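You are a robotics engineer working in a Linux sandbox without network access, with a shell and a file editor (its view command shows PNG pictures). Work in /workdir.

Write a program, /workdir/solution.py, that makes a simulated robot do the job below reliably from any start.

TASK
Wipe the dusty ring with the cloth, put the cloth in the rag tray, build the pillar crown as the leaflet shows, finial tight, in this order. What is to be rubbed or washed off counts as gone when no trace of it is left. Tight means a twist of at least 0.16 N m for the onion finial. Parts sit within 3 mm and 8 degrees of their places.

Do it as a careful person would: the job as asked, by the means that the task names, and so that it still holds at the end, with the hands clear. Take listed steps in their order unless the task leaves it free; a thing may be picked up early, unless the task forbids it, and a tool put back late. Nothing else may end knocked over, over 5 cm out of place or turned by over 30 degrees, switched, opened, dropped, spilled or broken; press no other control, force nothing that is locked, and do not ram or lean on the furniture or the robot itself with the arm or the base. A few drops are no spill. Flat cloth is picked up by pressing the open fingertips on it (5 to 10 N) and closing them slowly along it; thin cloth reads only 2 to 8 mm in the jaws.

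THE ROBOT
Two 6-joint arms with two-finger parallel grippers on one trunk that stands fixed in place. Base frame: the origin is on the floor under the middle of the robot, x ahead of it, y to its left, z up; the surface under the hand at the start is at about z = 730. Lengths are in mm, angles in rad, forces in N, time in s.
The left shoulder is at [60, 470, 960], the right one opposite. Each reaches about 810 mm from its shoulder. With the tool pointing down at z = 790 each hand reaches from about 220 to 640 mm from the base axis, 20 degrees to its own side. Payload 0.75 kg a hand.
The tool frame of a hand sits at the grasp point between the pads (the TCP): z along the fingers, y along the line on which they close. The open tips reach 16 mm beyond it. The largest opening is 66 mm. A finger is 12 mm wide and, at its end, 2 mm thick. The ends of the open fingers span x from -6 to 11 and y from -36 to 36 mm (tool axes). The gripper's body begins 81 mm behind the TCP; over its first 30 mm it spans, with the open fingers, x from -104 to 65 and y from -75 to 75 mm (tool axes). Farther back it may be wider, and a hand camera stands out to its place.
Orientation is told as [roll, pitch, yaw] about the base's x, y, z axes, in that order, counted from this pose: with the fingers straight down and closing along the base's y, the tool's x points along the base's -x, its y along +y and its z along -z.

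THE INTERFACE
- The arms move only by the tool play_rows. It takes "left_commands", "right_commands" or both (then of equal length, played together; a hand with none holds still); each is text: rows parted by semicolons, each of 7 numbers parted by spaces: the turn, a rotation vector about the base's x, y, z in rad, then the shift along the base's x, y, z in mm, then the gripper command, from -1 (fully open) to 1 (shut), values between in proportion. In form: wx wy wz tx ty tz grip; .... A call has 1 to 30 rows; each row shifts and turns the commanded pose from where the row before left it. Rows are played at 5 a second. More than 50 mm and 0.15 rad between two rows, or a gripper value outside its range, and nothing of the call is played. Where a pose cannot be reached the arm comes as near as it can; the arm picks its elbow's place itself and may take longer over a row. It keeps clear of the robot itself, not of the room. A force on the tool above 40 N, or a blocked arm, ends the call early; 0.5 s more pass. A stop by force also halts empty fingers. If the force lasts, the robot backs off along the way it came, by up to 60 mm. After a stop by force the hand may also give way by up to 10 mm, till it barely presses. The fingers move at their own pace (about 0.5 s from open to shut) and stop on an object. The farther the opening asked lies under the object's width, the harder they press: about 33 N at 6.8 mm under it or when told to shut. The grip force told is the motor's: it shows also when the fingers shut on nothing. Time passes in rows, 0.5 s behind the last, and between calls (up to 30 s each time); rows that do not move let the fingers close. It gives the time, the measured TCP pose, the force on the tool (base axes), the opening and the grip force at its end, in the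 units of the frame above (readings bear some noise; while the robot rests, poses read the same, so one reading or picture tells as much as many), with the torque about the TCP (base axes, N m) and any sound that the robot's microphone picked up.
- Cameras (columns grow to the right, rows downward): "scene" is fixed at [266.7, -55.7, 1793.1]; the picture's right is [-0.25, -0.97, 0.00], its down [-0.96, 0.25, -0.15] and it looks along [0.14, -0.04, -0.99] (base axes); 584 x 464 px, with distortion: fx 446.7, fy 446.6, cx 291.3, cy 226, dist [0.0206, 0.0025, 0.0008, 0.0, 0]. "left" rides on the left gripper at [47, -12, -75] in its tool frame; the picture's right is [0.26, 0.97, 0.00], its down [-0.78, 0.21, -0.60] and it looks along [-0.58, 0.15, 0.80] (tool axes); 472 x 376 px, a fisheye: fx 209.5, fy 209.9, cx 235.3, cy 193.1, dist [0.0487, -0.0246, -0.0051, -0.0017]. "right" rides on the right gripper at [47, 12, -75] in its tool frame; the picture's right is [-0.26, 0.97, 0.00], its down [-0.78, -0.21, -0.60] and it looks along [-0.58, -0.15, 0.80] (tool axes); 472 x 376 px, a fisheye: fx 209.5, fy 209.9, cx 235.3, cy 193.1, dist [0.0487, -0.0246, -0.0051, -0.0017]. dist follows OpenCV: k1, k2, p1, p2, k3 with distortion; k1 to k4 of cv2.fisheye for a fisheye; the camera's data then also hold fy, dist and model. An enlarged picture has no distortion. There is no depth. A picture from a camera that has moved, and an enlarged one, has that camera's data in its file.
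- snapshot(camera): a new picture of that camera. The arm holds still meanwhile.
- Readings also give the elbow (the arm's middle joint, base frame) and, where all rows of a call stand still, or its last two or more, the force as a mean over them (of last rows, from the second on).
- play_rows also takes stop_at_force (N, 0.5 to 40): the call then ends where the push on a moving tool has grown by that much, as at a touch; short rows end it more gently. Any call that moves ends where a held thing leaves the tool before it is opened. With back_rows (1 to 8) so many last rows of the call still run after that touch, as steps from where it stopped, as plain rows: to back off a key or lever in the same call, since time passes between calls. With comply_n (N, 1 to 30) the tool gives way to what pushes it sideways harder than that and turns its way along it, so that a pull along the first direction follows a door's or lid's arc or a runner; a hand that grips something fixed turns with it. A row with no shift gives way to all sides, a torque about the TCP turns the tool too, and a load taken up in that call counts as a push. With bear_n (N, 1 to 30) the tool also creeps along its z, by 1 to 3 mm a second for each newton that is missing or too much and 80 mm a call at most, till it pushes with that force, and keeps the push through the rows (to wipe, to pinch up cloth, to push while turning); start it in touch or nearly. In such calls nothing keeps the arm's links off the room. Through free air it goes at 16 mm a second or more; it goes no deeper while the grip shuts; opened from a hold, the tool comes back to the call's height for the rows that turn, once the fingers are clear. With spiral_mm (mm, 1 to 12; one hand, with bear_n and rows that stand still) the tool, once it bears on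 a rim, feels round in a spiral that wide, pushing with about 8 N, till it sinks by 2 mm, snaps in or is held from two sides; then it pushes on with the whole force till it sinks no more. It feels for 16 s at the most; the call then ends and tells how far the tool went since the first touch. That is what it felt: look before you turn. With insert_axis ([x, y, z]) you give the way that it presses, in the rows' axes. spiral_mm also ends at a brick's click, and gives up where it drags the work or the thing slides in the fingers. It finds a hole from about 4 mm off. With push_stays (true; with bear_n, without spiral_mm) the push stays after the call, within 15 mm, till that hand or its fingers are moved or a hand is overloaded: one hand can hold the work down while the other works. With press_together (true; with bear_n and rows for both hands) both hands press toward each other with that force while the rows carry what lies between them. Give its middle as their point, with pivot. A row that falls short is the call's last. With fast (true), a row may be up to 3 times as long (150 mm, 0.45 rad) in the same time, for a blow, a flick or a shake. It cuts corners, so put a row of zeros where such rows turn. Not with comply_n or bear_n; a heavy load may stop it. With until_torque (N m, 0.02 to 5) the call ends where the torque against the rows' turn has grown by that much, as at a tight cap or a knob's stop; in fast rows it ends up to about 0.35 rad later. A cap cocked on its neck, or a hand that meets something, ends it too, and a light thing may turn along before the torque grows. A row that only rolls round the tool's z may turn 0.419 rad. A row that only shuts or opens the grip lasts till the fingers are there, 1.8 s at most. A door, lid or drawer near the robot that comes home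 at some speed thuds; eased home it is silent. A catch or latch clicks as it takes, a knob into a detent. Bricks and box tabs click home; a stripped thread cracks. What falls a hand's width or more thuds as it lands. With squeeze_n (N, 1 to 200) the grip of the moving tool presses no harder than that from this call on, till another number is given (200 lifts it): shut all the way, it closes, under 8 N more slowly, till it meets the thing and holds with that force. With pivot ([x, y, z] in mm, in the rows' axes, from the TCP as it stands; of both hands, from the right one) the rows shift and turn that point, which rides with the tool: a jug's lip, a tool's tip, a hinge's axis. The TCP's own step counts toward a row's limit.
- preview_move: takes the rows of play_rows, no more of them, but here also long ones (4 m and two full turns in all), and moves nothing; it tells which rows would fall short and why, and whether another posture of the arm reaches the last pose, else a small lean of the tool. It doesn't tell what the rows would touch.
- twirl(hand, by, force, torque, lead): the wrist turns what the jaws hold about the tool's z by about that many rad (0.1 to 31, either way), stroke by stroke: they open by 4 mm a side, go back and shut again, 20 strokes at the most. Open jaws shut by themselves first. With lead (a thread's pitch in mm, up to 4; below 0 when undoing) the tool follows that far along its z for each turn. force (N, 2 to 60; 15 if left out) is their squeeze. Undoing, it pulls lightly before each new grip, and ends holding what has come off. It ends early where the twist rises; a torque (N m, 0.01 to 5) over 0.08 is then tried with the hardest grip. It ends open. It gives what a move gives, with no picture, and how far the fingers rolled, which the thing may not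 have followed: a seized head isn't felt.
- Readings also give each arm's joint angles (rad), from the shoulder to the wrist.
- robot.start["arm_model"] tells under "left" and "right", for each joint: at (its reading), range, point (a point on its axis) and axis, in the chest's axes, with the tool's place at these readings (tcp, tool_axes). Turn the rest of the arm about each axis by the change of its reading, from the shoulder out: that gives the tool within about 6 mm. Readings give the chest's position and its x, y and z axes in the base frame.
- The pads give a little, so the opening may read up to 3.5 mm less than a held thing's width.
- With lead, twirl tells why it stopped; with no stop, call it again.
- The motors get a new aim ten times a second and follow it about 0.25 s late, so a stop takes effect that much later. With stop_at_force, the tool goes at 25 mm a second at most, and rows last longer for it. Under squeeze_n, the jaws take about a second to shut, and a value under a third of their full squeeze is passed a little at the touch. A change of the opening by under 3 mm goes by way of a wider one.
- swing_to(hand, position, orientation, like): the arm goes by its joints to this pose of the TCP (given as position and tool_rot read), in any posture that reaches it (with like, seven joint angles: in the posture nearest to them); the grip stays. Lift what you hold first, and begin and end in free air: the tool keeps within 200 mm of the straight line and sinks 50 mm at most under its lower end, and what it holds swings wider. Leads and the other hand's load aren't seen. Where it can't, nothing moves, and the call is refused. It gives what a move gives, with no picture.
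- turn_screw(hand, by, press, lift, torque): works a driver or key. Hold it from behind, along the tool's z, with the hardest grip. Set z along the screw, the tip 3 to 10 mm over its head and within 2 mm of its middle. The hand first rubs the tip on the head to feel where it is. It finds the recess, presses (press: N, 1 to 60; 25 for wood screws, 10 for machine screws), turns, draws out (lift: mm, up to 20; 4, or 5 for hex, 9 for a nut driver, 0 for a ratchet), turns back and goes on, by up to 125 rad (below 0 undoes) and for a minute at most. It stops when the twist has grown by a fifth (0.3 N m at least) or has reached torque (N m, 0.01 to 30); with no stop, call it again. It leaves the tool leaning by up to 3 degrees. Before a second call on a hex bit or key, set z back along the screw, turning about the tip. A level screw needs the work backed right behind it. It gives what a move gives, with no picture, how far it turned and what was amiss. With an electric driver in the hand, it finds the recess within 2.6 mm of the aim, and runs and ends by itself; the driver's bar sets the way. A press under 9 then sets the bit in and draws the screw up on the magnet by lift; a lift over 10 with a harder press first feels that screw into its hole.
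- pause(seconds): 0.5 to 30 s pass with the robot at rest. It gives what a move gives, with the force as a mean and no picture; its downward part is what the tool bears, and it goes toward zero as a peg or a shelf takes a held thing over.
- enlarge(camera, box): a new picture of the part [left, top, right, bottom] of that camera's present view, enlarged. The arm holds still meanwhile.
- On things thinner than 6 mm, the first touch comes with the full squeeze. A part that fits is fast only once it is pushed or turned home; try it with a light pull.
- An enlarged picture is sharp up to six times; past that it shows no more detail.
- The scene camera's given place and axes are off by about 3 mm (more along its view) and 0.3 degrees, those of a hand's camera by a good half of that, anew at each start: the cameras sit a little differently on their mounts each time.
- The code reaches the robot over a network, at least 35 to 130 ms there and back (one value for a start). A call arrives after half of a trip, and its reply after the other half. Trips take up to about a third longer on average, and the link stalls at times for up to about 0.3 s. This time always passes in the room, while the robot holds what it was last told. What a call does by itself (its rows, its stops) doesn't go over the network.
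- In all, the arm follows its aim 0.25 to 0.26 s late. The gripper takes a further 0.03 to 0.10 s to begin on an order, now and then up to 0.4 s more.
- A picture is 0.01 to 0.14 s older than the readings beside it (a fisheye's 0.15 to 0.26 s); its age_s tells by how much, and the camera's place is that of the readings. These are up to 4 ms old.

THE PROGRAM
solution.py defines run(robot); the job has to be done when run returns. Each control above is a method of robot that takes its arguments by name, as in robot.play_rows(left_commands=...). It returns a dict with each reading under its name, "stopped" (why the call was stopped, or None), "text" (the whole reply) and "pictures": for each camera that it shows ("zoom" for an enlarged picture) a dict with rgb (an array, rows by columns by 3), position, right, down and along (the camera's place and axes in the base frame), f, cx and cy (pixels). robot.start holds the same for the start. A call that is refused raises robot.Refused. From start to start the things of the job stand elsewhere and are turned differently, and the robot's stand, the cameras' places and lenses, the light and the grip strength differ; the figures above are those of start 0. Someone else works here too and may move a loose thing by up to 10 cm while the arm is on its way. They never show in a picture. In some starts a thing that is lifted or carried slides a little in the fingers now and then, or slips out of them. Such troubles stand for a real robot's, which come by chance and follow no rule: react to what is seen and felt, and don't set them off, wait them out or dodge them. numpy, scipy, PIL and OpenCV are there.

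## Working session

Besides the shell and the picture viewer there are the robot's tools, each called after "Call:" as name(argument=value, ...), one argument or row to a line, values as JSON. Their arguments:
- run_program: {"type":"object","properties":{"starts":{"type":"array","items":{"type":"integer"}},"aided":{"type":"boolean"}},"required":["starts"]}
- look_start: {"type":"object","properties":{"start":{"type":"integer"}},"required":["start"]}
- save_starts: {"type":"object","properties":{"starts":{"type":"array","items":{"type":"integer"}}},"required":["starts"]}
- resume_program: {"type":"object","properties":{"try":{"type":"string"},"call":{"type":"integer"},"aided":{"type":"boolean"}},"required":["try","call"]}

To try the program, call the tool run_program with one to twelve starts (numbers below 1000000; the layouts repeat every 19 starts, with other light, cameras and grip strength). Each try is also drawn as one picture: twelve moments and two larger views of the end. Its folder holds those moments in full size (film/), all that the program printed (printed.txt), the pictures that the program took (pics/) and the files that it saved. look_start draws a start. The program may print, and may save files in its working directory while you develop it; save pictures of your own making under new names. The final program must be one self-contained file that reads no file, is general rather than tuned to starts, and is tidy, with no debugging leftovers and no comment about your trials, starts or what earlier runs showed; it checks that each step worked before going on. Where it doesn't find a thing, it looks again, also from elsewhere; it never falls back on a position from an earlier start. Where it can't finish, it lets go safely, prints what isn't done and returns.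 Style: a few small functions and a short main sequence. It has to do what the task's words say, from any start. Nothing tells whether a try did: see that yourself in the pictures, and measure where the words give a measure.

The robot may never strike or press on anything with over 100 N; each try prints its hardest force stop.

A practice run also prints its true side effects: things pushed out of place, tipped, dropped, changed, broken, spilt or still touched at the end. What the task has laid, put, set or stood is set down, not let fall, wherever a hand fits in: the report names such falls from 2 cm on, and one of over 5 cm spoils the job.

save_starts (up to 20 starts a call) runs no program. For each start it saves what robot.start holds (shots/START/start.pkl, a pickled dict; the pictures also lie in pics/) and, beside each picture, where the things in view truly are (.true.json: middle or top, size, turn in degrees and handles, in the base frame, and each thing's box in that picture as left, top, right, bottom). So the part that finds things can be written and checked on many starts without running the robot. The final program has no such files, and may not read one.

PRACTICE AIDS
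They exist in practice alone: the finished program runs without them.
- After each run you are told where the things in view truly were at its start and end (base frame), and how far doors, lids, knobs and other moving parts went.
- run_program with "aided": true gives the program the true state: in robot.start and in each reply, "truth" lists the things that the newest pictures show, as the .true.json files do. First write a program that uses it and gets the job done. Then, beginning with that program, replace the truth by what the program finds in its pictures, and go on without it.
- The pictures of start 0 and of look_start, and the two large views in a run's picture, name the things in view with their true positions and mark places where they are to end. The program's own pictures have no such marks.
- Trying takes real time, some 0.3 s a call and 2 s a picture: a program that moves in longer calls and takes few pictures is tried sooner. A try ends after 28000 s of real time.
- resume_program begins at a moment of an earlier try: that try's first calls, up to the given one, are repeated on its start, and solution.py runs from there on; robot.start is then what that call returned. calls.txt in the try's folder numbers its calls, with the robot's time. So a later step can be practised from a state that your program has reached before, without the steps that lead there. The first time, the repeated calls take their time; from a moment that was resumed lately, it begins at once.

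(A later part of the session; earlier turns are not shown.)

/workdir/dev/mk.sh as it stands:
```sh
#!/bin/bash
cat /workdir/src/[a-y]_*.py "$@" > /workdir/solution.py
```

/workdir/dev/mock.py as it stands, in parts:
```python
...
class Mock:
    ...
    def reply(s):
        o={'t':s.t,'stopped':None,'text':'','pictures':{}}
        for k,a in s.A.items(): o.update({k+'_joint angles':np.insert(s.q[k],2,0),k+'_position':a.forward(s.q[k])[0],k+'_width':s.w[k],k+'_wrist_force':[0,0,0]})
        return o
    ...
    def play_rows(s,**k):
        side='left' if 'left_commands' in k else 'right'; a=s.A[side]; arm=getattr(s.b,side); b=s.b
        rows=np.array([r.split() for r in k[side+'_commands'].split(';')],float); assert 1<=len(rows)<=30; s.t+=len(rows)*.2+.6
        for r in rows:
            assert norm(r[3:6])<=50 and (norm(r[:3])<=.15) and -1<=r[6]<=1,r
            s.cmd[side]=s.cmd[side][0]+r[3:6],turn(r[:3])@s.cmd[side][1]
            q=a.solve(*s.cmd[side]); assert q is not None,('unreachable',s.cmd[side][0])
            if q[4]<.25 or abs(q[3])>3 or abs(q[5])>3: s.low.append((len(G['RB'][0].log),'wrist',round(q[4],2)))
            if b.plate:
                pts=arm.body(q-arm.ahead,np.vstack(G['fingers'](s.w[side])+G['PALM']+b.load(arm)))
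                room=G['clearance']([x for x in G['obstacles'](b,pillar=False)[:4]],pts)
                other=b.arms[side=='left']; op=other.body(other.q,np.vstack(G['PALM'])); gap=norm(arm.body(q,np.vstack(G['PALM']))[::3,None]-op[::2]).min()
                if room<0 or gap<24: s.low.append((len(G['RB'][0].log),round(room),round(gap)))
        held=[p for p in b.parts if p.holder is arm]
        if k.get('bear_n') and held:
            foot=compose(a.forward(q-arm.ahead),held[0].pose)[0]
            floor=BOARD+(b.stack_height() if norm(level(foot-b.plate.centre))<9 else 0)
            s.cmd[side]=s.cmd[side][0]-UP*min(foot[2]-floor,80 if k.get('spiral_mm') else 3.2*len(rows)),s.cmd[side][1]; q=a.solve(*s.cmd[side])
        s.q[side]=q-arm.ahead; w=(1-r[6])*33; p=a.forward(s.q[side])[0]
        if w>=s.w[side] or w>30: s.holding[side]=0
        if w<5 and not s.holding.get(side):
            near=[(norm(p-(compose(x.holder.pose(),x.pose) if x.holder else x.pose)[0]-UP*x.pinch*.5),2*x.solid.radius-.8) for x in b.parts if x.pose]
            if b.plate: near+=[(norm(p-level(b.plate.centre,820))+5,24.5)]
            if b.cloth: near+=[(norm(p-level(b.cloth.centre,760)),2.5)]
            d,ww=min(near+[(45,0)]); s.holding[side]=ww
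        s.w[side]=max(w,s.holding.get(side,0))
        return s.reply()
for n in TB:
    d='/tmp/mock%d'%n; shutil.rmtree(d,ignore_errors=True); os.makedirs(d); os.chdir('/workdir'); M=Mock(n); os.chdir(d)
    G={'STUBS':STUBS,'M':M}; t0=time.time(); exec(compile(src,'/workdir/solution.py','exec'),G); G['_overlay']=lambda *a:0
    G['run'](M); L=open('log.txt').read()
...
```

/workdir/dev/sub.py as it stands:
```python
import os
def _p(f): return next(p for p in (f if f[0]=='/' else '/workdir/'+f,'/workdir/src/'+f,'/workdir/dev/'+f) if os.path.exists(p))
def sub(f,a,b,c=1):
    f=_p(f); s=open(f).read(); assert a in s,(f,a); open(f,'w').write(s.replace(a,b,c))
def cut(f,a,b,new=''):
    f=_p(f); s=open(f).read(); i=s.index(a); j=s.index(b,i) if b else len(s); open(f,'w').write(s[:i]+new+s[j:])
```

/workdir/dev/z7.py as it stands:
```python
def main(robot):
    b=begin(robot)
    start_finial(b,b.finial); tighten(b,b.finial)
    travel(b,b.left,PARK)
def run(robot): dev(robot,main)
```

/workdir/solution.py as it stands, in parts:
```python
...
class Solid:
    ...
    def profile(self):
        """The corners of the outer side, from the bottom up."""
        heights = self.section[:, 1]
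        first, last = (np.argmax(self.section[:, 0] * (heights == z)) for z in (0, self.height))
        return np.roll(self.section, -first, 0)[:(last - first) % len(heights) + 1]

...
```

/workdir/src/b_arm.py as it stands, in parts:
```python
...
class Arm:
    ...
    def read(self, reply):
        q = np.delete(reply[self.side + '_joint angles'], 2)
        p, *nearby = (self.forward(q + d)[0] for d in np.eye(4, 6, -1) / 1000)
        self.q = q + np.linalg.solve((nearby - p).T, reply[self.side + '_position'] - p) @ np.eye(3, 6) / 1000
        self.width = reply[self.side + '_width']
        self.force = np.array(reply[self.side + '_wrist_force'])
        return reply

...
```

```bash
cd /workdir; dev/mk.sh dev/harness.py dev/z7.py; timeout 300 python3 dev/mock.py 14
```

```text
CRASH KeyError('left_ft_torque')
14 t 78 calls 43 cpu 9 relays 1 low {}
rkdir/solution.py", line 1246, in start_finial
    roll_to(arm, -WRIST_END, bear_n=3, until_torque=0.1)
    ~~~~~~~^^^^^^^^^^^^^^^^^^^^^^^^^^^^^^^^^^^^^^^^^^^^^
  File "/workdir/solution.py", line 1231, in roll_to
    say('roll', goal, options, 'q5', arm.q[5], 'T', reply['left_ft_torque'], 'F', arm.force, 'p', arm.pose()[0], 'w', arm.width, reply['left_finger_force'])
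                                                    ~~~~~^^^^^^^^^^^^^^^^^^
KeyError: 'left_ft_torque'

  43    78 end; real 9 s
```

```bash
cd /workdir && python3 - <<'E'
exec(open('/workdir/dev/sub.py').read())
sub('mock.py',"k+'_wrist_force':[0,0,0]}","k+'_wrist_force':[0,0,0],k+'_ft_torque':[0,0,.3],k+'_finger_force':30}")
sub('mock.py',"        s.w[side]=max(w,s.holding.get(side,0))\n","        s.w[side]=max(w,s.holding.get(side,0))\n        if k.get('until_torque'):\n            s.n=getattr(s,'n',0)+1\n            if s.n>6: return dict(s.reply(),stopped='torque')\n")
sub('mock.py',"2*x.solid.radius-.8) for","2*np.interp(x.pinch,*x.solid.profile().T[::-1])-1.5) for")
E
timeout 300 python3 dev/mock.py 14
```

```text
14 t 163 calls 79 cpu 13 relays 1 low {}
```

Call:
run_program(
  starts=[14,4,5],
  aided=true,
)

```text
start 14: the program ran to its end; ended at 419 s after 160 calls; force stops 0; side effects: none; picture: runs/035_start14/film.png
truly, at the start (base frame, mm): cloth middle [502.0, -261.0, 741.0]; dusty ring middle [470.0, 262.0, 754.0], turned 160.0 degrees; rag tray top [333.0, -30.0, 746.0], turned -90.0 degrees; pillar plate middle [473.0, 144.0, 816.0], turned 83.0 degrees; brass band middle [333.0, 110.0, 750.0], turned -20.0 degrees; ribbed globe middle [447.0, 425.0, 764.0], turned 32.0 degrees; brass band middle [342.0, 305.0, 750.0], turned -70.0 degrees; bright ring middle [549.0, 397.0, 754.0], turned 154.0 degrees; onion finial middle [592.0, 229.0, 775.0], turned -90.0 degrees; rag tray middle [333.0, -30.0, 754.0], turned -90.0 degrees; green job board middle [413.0, 160.0, 736.0], turned -90.0 degrees
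truly, at the end (base frame, mm): cloth middle [502.0, -261.0, 741.0]; dusty ring middle [470.0, 262.0, 754.0], turned 160.0 degrees; rag tray top [333.0, -30.0, 746.0], turned -90.0 degrees; pillar plate middle [469.0, 143.0, 816.0], turned 61.0 degrees; brass band middle [333.0, 110.0, 750.0], turned -20.0 degrees; ribbed globe middle [447.0, 425.0, 764.0], turned 32.0 degrees; brass band middle [342.0, 305.0, 750.0], turned -71.0 degrees; bright ring middle [549.0, 397.0, 754.0], turned 154.0 degrees; onion finial middle [469.0, 143.0, 912.0], turned -65.0 degrees

start 4: the program ran to its end; ended at 491 s after 188 calls; force stops 0; side effects: none; picture: runs/035_start4/film.png
truly, at the start (base frame, mm): cloth middle [502.0, -311.0, 741.0]; dusty ring middle [431.0, 264.0, 754.0], turned -17.0 degrees; rag tray top [333.0, -80.0, 746.0], turned -90.0 degrees; pillar plate middle [503.0, 80.0, 816.0], turned -90.0 degrees; brass band middle [400.0, 136.0, 750.0], turned 57.0 degrees; ribbed globe middle [327.0, 145.0, 764.0], turned -154.0 degrees; brass band middle [561.0, 302.0, 750.0], turned 165.0 degrees; bright ring middle [347.0, 318.0, 754.0], turned -165.0 degrees; onion finial middle [563.0, -113.0, 775.0], turned -12.0 degrees; rag tray middle [333.0, -80.0, 754.0], turned -90.0 degrees; green job board middle [413.0, 110.0, 736.0], turned -90.0 degrees
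truly, at the end (base frame, mm): cloth middle [502.0, -311.0, 741.0]; dusty ring middle [431.0, 264.0, 754.0], turned -17.0 degrees; rag tray top [333.0, -80.0, 746.0], turned -90.0 degrees; pillar plate middle [426.0, 133.0, 816.0], turned -124.0 degrees; brass band middle [558.0, 228.0, 750.0], turned 177.0 degrees; ribbed globe middle [327.0, 145.0, 764.0], turned -154.0 degrees; brass band middle [561.0, 302.0, 750.0], turned 165.0 degrees; bright ring middle [347.0, 318.0, 754.0], turned -165.0 degrees; onion finial middle [426.0, 133.0, 912.0], turned -22.0 degrees

start 5: the program ran to its end; ended at 451 s after 182 calls; force stops 0; side effects: none; picture: runs/035_start5/film.png
truly, at the start (base frame, mm): cloth middle [552.0, -311.0, 741.0]; dusty ring middle [558.0, 65.0, 754.0], turned -15.0 degrees; rag tray top [451.0, -90.0, 746.0], turned -81.0 degrees; pillar plate middle [574.0, 216.0, 816.0], turned -95.0 degrees; brass band middle [303.0, 80.0, 750.0], turned -56.0 degrees; ribbed globe middle [404.0, 175.0, 764.0], turned -178.0 degrees; brass band middle [545.0, 338.0, 750.0], turned 72.0 degrees; bright ring middle [332.0, 272.0, 754.0], turned 61.0 degrees; onion finial middle [608.0, -55.0, 775.0], turned -97.0 degrees; green job board middle [457.0, 84.0, 736.0], turned -90.0 degrees; rag tray middle [451.0, -90.0, 754.0], turned -81.0 degrees
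truly, at the end (base frame, mm): cloth middle [552.0, -311.0, 741.0]; dusty ring middle [558.0, 65.0, 754.0], turned -15.0 degrees; rag tray top [451.0, -90.0, 746.0], turned -81.0 degrees; pillar plate middle [505.0, 222.0, 816.0], turned -116.0 degrees; brass band middle [303.0, 80.0, 750.0], turned -56.0 degrees; ribbed globe middle [404.0, 175.0, 764.0], turned -178.0 degrees; brass band middle [545.0, 338.0, 750.0], turned 72.0 degrees; bright ring middle [332.0, 272.0, 754.0], turned 61.0 degrees; onion finial middle [505.0, 222.0, 912.0], turned -175.0 degrees
```

```bash
cd /workdir; ls; ls runs | tail -20; wc -l src/*.py dev/*.py
```

```text
dev
pics
runs
shots
solution.py
src
start0
026_start194
027_start190
028_start14
028_start3
028_start4
029_start14
030_start14
031_start14
031_start3
031_start4
032_start14
032_start3
032_start4
033_start14
033_start3
033_start4
034_start4
035_start14
035_start4
035_start5
    89 src/a_base.py
   166 src/b_arm.py
   140 src/c_view.py
   132 src/d_solid.py
   294 src/e_survey.py
   109 src/f_plan.py
   169 src/g_handle.py
   180 src/h_build.py
    76 src/i_cloth.py
    35 src/j_main.py
    34 dev/cal1.py
    29 dev/cal2.py
    10 dev/cal3.py
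    23 dev/dust.py
    21 dev/e1.py
    29 dev/e2.py
    22 dev/e3.py
    10 dev/e4.py
    12 dev/e5.py
    10 dev/e6.py
    32 dev/e7.py
    60 dev/fit0.py
    53 dev/fit1.py
    98 dev/harness.py
    79 dev/lib0.py
    36 dev/load.py
    73 dev/mock.py
     9 dev/mont.py
     9 dev/ov.py
    33 dev/shape.py
    14 dev/sheet.py
     6 dev/sub.py
    29 dev/truebench.py
    25 dev/z1.py
    33 dev/z2.py
    20 dev/z3.py
     6 dev/z4.py
    25 dev/z5.py
     8 dev/z6.py
     5 dev/z7.py
    27 dev/zooms.py
  2270 total
```

```bash
cd /workdir; cat src/a_base.py src/b_arm.py src/c_view.py
```

```text
"""Wipe the dusty ring, lay the cloth in the tray and build the pillar crown.

The left hand builds. The right hand wipes and passes on what the left cannot reach.
Lengths are in mm; poses are (position, rotation matrix) in the base frame.
"""
from collections import namedtuple

import cv2
import numpy as np
from scipy.ndimage import map_coordinates
from scipy.optimize import linear_sum_assignment
from scipy.spatial.transform import Rotation

EX, EY, UP = np.eye(3)
TABLE, BOARD = 730.0, 742.0
COLLAR, PILLAR_TOP, STUD_TOP = 12, 137, 149  # heights over the board
BOARD_SIZE, TRAY_SIZE, PLATE_SIZE = (560, 400), (160, 160), (120, 120)


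class Trouble(Exception):
    """A step did not work."""


# ---------------------------------------------------------------- geometry

def turn(vector):
    return cv2.Rodrigues(np.array(vector, float))[0]


def turn_of(matrix):
    return Rotation.from_matrix(matrix).as_rotvec()


def norm(v):
    return np.linalg.norm(v, axis=-1)


def unit(v):
    return v / (norm(v)[..., None] + 1e-12)


def level(p, z=0.0):
    return np.multiply(p, [1, 1, 0]) + UP * z


def heading(degrees):
    return np.array([np.cos(np.radians(degrees)), np.sin(np.radians(degrees)), 0])


def angle(a, b):
    return np.degrees(np.arccos(np.clip(unit(a) @ unit(b), -1, 1)))


def align(a, b):
    """The shortest rotation that takes direction a to direction b."""
    return turn(unit(np.cross(a, b)) * np.radians(angle(a, b)))


def tool(azimuth, tilt, roll=0):
    """Fingers leaning by tilt toward azimuth (degrees); at roll 0 the camera is below them."""
    a, t, r = np.radians([azimuth, tilt, roll])
    return turn(UP * a) @ turn(-EY * t) @ np.diag([-1.0, 1, -1]) @ turn(UP * r)


def compose(a, b):
    return a[0] + a[1] @ b[0], a[1] @ b[1]


def place_points(pose, points):
    return pose[0] + points @ pose[1].T


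def invert(a):
    return -a[0] @ a[1], a[1].T


def upright(place, z=BOARD):
    return level(place, z), np.eye(3)


def above(pose, height):
    return pose[0] + UP * height, pose[1]


def corners(centre, size, yaw):
    signs = np.array([[1, 1, 0], [-1, 1, 0], [-1, -1, 0], [1, -1, 0]])
    return centre + (signs * [size[0] / 2, size[1] / 2, 0]) @ turn(UP * yaw).T


# ---------------------------------------------------------------- arms

UPPER_ARM, FOREARM, HAND, ELBOW_BEND = 305.9, 300.0, 199.7, 0.1974
FLANGE = np.array([[0, 0, 1.0], [0, 1, 0], [-1, 0, 0]])
WIDE_OPEN = 66.0
PINCH = np.array([3.5, 0, 10])  # the point between the pads, in tool axes, where a part is held
FINGER = np.array([(-1.3, 16), (8.6, 16), (21, -38), (30, -50), (22, -73), (-22, -73), (-28, -53)])


def cuboid(*spans):
    """Points at most 25 mm apart that fill a box."""
    return np.stack(np.meshgrid(*[np.linspace(a, b, int((b - a) / 25) + 2) for a, b in spans]), -1).reshape(-1, 3)


PALM = [cuboid((-37, 32), (-77, 77), (-113, -73)), cuboid((-118, -66), (-25, 25), (-142, -93)),
        cuboid((42, 66), (-25, 25), (-97, -73)), cuboid((-42, 30), (-30, 30), (-235, -113))]


def fingers(opening):
    """Points on the edges of both fingers, in tool axes."""
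    x, z = np.linspace(FINGER, np.roll(FINGER, -1, 0), 6, endpoint=False).reshape(-1, 2).T
    half = np.r_[np.c_[x, opening / 2 + 0.13 * (16 - z), z], np.c_[x, opening / 2 + 2 + 0.39 * (16 - z), z]]
    return [half, half * [1, -1, 1]]


class Arm:
    """One arm: kinematics, calibration, and motion that allows for droop and friction."""

    def __init__(self, robot, side):
        self.robot, self.side = robot, side
        self.sign = 1 if side == 'left' else -1
        self.shoulder = np.array([60.0, 470.0 * self.sign, 960.0])
        self.errors = np.zeros(16)  # joint offsets, shoulder shift, camera shift, camera turn, hand length
        self.lean = np.zeros(6)     # the way each joint last moved
        self.opening = WIDE_OPEN
        self.read(robot.start)
        self.ahead = self.lead(self.q)  # how far the command lies beyond the joints
        self.lens = robot.start['pictures'][side]
        p, R = self.forward(self.q)
        self.mount = R.T @ (self.lens['position'] - p), R.T @ axes_of(self.lens)

    def read(self, reply):
        q = np.delete(reply[self.side + '_joint angles'], 2)
        p, *nearby = (self.forward(q + d)[0] for d in np.eye(4, 6, -1) / 1000)
        self.q = q + np.linalg.solve((nearby - p).T, reply[self.side + '_position'] - p) @ np.eye(3, 6) / 1000
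        self.width = reply[self.side + '_width']
        self.force = np.array(reply[self.side + '_wrist_force'])
        return reply

    def forward(self, q):
        m = -self.sign
        waist = turn(UP * m * q[0])
        elbow = self.shoulder + waist @ turn(EY * (q[1] + ELBOW_BEND)) @ UP * UPPER_ARM
        fore = waist @ turn(EY * (q[1] + q[2] - np.pi / 2))
        hand = fore @ turn(EX * m * q[3]) @ turn(EY * q[4]) @ turn(EX * m * q[5])
        return elbow + fore[:, 0] * FOREARM + hand[:, 0] * HAND, hand @ FLANGE

    def pose(self, q=None, errors=None):
        """Where the tool truly is when the joints read q."""
        e = self.errors if errors is None else errors
        p, R = self.forward((self.q if q is None else q) + e[:6])
        return p + e[6:9] + R[:, 2] * e[15], R

    def camera(self, q=None, errors=None):
        e = self.errors if errors is None else errors
        p, R = self.pose(q, e)
        return p + R @ (self.mount[0] + e[9:12]), R @ turn(e[12:15]) @ self.mount[1]

    def solve(self, p, R):
        """Joint readings that bring the tool to a pose, or None out of reach."""
        d = p - self.errors[6:9] - R[:, 2] * (HAND + self.errors[15]) - self.shoulder
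        span, m = norm(d), -self.sign
        if not 150 < span < UPPER_ARM + FOREARM - 2:
            return None
        azimuth, rise = np.arctan2(d[1], d[0]), np.arcsin(d[2] / span)
        a = np.arccos((UPPER_ARM ** 2 + span ** 2 - FOREARM ** 2) / (2 * UPPER_ARM * span))
        b = np.arccos((FOREARM ** 2 + span ** 2 - UPPER_ARM ** 2) / (2 * FOREARM * span))
        lift = np.pi / 2 - rise - a - ELBOW_BEND
        M = (turn(UP * azimuth) @ turn(EY * (b - rise))).T @ R @ FLANGE.T
        wrist = m * np.arctan2(M[1, 0], -M[2, 0]), np.arccos(np.clip(M[0, 0], -1, 1)), m * np.arctan2(M[0, 1], M[0, 2])
        return np.array([m * azimuth, lift, b - rise + np.pi / 2 - lift, *wrist]) - self.errors[:6]

    def lead(self, q):
        """How far the command must lie beyond q to outweigh droop and friction."""
        load = 5.7 * np.sin(q[1] + ELBOW_BEND) + 3.9 * np.sin(q[1] + q[2])
        droop = np.array([0, -3.45 * load, -4.4, 0, 0, 0])
        friction = np.array([2.0, 9.5 + 1.1 * abs(load), 5.5, 2.5, 3.5, 2.5])
        return (droop + friction * self.lean) / 1000

    def rows(self, path):
        """Command rows that take the joints through path."""
        rows, last = [], self.q
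        p0, R0 = self.forward(last + self.ahead)
        for q in path:
            moving = np.abs(q - last) > 4e-4
            self.lean = np.where(moving, np.sign(q - last), self.lean)
            last, self.ahead = np.where(moving, q, last), self.lead(q)
            p1, R1 = self.forward(q + self.ahead)
            step = np.r_[turn_of(R1 @ R0.T), p1 - p0]
            parts = int(max(norm(step[:3]) / 0.148, norm(step[3:]) / 49)) + 1
            rows += [step / parts] * parts
            p0, R0 = p1, R1
        return rows

    def play(self, rows, openings=None, **options):
        openings = [self.opening] * len(rows) if openings is None else openings
        rows, self.opening = np.c_[rows, 1 - 2 * np.array(openings) / WIDE_OPEN], openings[-1]
        for first in range(0, len(rows), 30):
            text = ';'.join(' '.join('%.5f' % v for v in row) for row in rows[first:first + 30])
            reply = self.read(self.robot.play_rows(**{self.side + '_commands': text}, **options))
            if reply['stopped']:
                self.lean, self.ahead = np.zeros((2, 6))
                break
        return reply

    def follow(self, path):
        """Go along a joint path and come to rest."""
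        stopped = self.play(self.rows(path + path[-1:] * 3))['stopped']
        if stopped:
            raise Trouble(stopped)

    def joint_path(self, start, goal, step=1):
        fine = [self.forward(q) for q in np.linspace(start, goal, 7)]
        steps = [max(norm(b[0] - a[0]) / 40, norm(turn_of(b[1] @ a[1].T)) / 0.13) for a, b in zip(fine, fine[1:])]
        count = int(max(6 * max(steps), np.abs(goal - start).max() / 0.17) / step) + 1
        return list(np.linspace(start, goal, count + 1)[1:])

    def line(self, start, goal, step):
        """Joint path along a straight line between two poses."""
        shift, spin = goal[0] - start[0], turn_of(goal[1] @ start[1].T)
        count = int(max(norm(shift) / step, norm(spin) * 250 / step)) + 1
        path = [self.solve(start[0] + shift * t, turn(spin * t) @ start[1]) for t in np.linspace(0, 1, count + 1)[1:]]
        if any(q is None for q in path):
            raise Trouble('the %s hand cannot reach %s' % (self.side, np.round(goal[0])))
        return path

    def swing(self, goal):
        self.follow(self.joint_path(self.q, goal))

    def move(self, p, R=None, step=20):
        self.follow(self.line(self.pose(), (p, self.pose()[1] if R is None else R), step))

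    def shift(self, by, step=12):
        self.move(self.pose()[0] + by, step=step)

    def rest(self, count, **options):
        return self.play([np.zeros(6)] * count, **options)

    def grip(self, opening, **options):
        self.opening = opening
        self.rest(2, **options)

    def press(self, force, **options):
        """Creep down until the tool bears with that force."""
        return self.rest(9, bear_n=force, insert_axis=[0, 0, -1], **options)

    def look(self):
        return View(self.robot.snapshot(camera=self.side)['pictures'][self.side], self.camera(), self.side)

    def body(self, q, hand):
        """Points on the hand, given in tool axes, and under the forearm."""
        p, R = self.pose(q)
        elbow = self.shoulder + turn(-UP * self.sign * q[0]) @ turn(EY * (q[1] + ELBOW_BEND)) @ UP * UPPER_ARM
        forearm = np.linspace(p - R[:, 2] * HAND, elbow, 11)[:6, None] + grid(22, 44, EX, EY) - UP * 35
        return np.vstack([place_points((p, R), hand), forearm.reshape(-1, 3)])

# ---------------------------------------------------------------- pictures

def axes_of(picture):
    return np.array([picture['right'], picture['down'], picture['along']]).T


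def sample(image, u):
    """Image values at pixel positions u[..., 2]."""
    flat = u.reshape(-1, 2).T[::-1]
    layers = image.reshape(*image.shape[:2], -1).transpose(2, 0, 1)
    return np.stack([map_coordinates(a, flat, order=1, mode='nearest') for a in layers], -1).reshape(*u.shape[:-1], -1)


def grain_of(image):
    """The direction of the local edge as (cos, sin) of twice its normal's angle, shrunk where it is faint."""
    gx, gy = (cv2.Sobel(image, cv2.CV_32F, *d, scale=1 / 8) for d in ((1, 0), (0, 1)))
    parts = np.stack([(gx * gx - gy * gy).sum(2), (2 * gx * gy).sum(2), (gx * gx + gy * gy).sum(2)], -1)
    parts = cv2.GaussianBlur(parts, (0, 0), 0.7)
    return parts[..., :2] / (parts[..., 2:] + 0.03)


class View:
    """A picture with the pose and the lens of its camera."""

    def __init__(self, picture, pose=None, camera='scene'):
        self.camera, self.covers = camera, []
        self.rgb = np.asarray(picture['rgb'], np.float32)
        self.eye, self.axes = pose or (np.array(picture['position']), axes_of(picture))
        self.focal = np.array([picture['f'], picture.get('fy') or picture['f']])
        self.middle = np.array([picture['cx'], picture['cy']])
        self.fisheye = picture.get('model') == 'fisheye'
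        self.k = np.zeros(4) if picture.get('dist') is None else picture['dist']
        self.size = np.array(self.rgb.shape[1::-1])
        self.smooth = cv2.GaussianBlur(self.rgb, (0, 0), 0.8)
        self.green = (self.smooth[..., 1] - self.smooth[..., 0]) / (self.smooth.sum(2) + 40)
        self.grain = grain_of(np.sqrt(self.smooth + 4))
        self.clear = np.zeros(self.rgb.shape[:2], np.uint8)
        self.clear[3:-3, 3:-3] = 1
        if self.fisheye:
            rows, columns = np.indices(self.clear.shape)
            self.clear[np.hypot(columns - self.middle[0], rows - self.middle[1]) > 1.07 * self.focal[0]] = 0

    def project(self, points, pose=None):
        eye, axes = pose or (self.eye, self.axes)
        d = (points - eye) @ axes
        off, k = norm(d[..., :2]) + 1e-9, self.k
        if self.fisheye:
            t = np.minimum(np.arctan2(off, d[..., 2]), 1.35)
            radius = t * (1 + t ** 2 * (k[0] + t ** 2 * (k[1] + t ** 2 * (k[2] + t ** 2 * k[3]))))
        else:
            t = off / np.maximum(d[..., 2], 1)
            radius = t * (1 + t ** 2 * (k[0] + t ** 2 * k[1]))
        return d[..., :2] * (radius / off)[..., None] * self.focal + self.middle

    def shows(self, u):
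        at = np.clip(np.rint(u), 0, self.size - 1).astype(int)
        return self.clear[at[..., 1], at[..., 0]] > 0

    def hide(self, points, margin=0):
        """Leave out what a convex body through these points covers."""
        hull = cv2.convexHull(np.rint(np.clip(self.project(points), -9999, 9999)).astype(np.int32))
        cv2.fillConvexPoly(self.clear, hull, 0)
        cv2.polylines(self.clear, [hull], True, 0, 2 * margin + 1)
        self.covers.append(points)

    def enlarge(self, robot, points):
        """A new, closer view that takes in these points."""
        u = self.project(points)
        box = np.r_[np.clip(u.min(0) - 4, 0, self.size - 30), np.clip(u.max(0) + 4, 29, self.size - 1)]
        picture = robot.enlarge(camera=self.camera, box=[int(v) for v in box])['pictures']['zoom']
        view = View(picture, (self.eye, self.axes), self.camera)
        for cover in self.covers:
            view.hide(cover, 3)
        return view

    def exposure(self):
        """How bright the board looks."""
        green = self.smooth[self.green > 0.015]
        return np.median(green.sum(-1)) if len(green) > 100 else 300.0

    def board_edges(self, lines):
        """Strength of the step from wood to green along search lines."""
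        colour, green = sample(self.smooth, lines), sample(self.green, lines)[..., 0]
        tint = colour[..., 1] - colour[..., 0]
        woody = (green < -0.015) & (colour[..., 2] > 0.42 * colour[..., 0])
        near = np.ones((1, 9), np.uint8)
        both = cv2.dilate(np.uint8(woody), near) & cv2.dilate(np.uint8(green > 0.015), near)
        return np.maximum(tint[:, 2:] - tint[:, :-2], 0) * both[:, 1:-1] / 6

    def any_edges(self, lines):
        """Strength of any change of colour along search lines."""
        colour = np.sqrt(sample(self.smooth, lines) + 4)
        return norm(colour[:, 2:] - colour[:, :-2]) / 0.5


def match(views, outline, pixels, spread, reaches, edges=View.any_edges):
    """Fit parameters, expected at zero within spread, so that model curves lie on the pictures' edges.

    outline(x, view) gives points and tangents; pixels(x, view, points) projects them.
    Returns the parameters and the share of the visible points that lie on an edge.
    """
    spread = np.array(spread, float)
    x = np.zeros(len(spread))
    for reach in reaches:
        found = [nearest_edges(view, *outline(x, view), pixels, x, spread, reach, edges) for view in views]
        J, gap, weight = (np.concatenate(part) for part in zip(*found))
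        step = np.zeros(len(x))
        for scale in (reach / 1.5, reach / 3, reach / 5, reach / 5):
            w = weight / (1 + ((gap - J @ step) / max(scale, 0.4)) ** 2) / max(scale, 1) ** 2
            step = np.linalg.solve(J.T * w @ J + np.eye(len(x)), J.T * w @ gap - x / spread)
        x = x + step * spread
    return x, weight @ (np.abs(gap - J @ step) < 1) / (len(gap) + 10)


def nearest_edges(view, points, tangents, pixels, x, spread, reach, edges):
    """For each visible point: how it moves with x, the way to the best edge across it, and a weight."""
    u = pixels(x, view, points)
    seen = view.shows(u)
    points, tangents, u = points[seen], tangents[seen], u[seen]
    if not len(u):
        return np.zeros((0, len(x))), np.zeros(0), np.zeros(0)
    across = unit(pixels(x, view, points + 0.1 * tangents) - u)[:, ::-1] * [1, -1]
    offsets = np.arange(-reach - 1, reach + 1.1, 0.5)
    lines = u[:, None] + offsets[:, None] * across[:, None]
    offsets, strength = offsets[1:-1], edges(view, lines) * view.shows(lines[:, 1:-1])
    before, here, after = strength[:, :-2], strength[:, 1:-1], strength[:, 2:]
    peaks = np.sqrt(here) * (here >= before) * (here > after) * np.exp(-0.7 * (offsets[1:-1] / reach) ** 2)
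    best = np.arange(len(u)), peaks.argmax(1)
    fine = (after - before)[best] / (4 * (2 * here - before - after)[best] + 1e-6)
    J = [((pixels(x + d, view, points) - u) * across).sum(1) * 100 for d in np.diag(spread) / 100]
    return np.array(J).T, offsets[1:-1][best[1]] + np.clip(fine, -0.3, 0.3), np.minimum(here[best], 1) * (peaks[best] > 0)


def polygon(points, count):
    """Points and tangents along the sides of a closed polygon."""
    sides = np.roll(points, -1, 0) - points
    along = points[:, None] + np.linspace(0.04, 0.96, count)[:, None] * sides[:, None]
    return along.reshape(-1, 3), np.repeat(unit(sides), count, 0)
```

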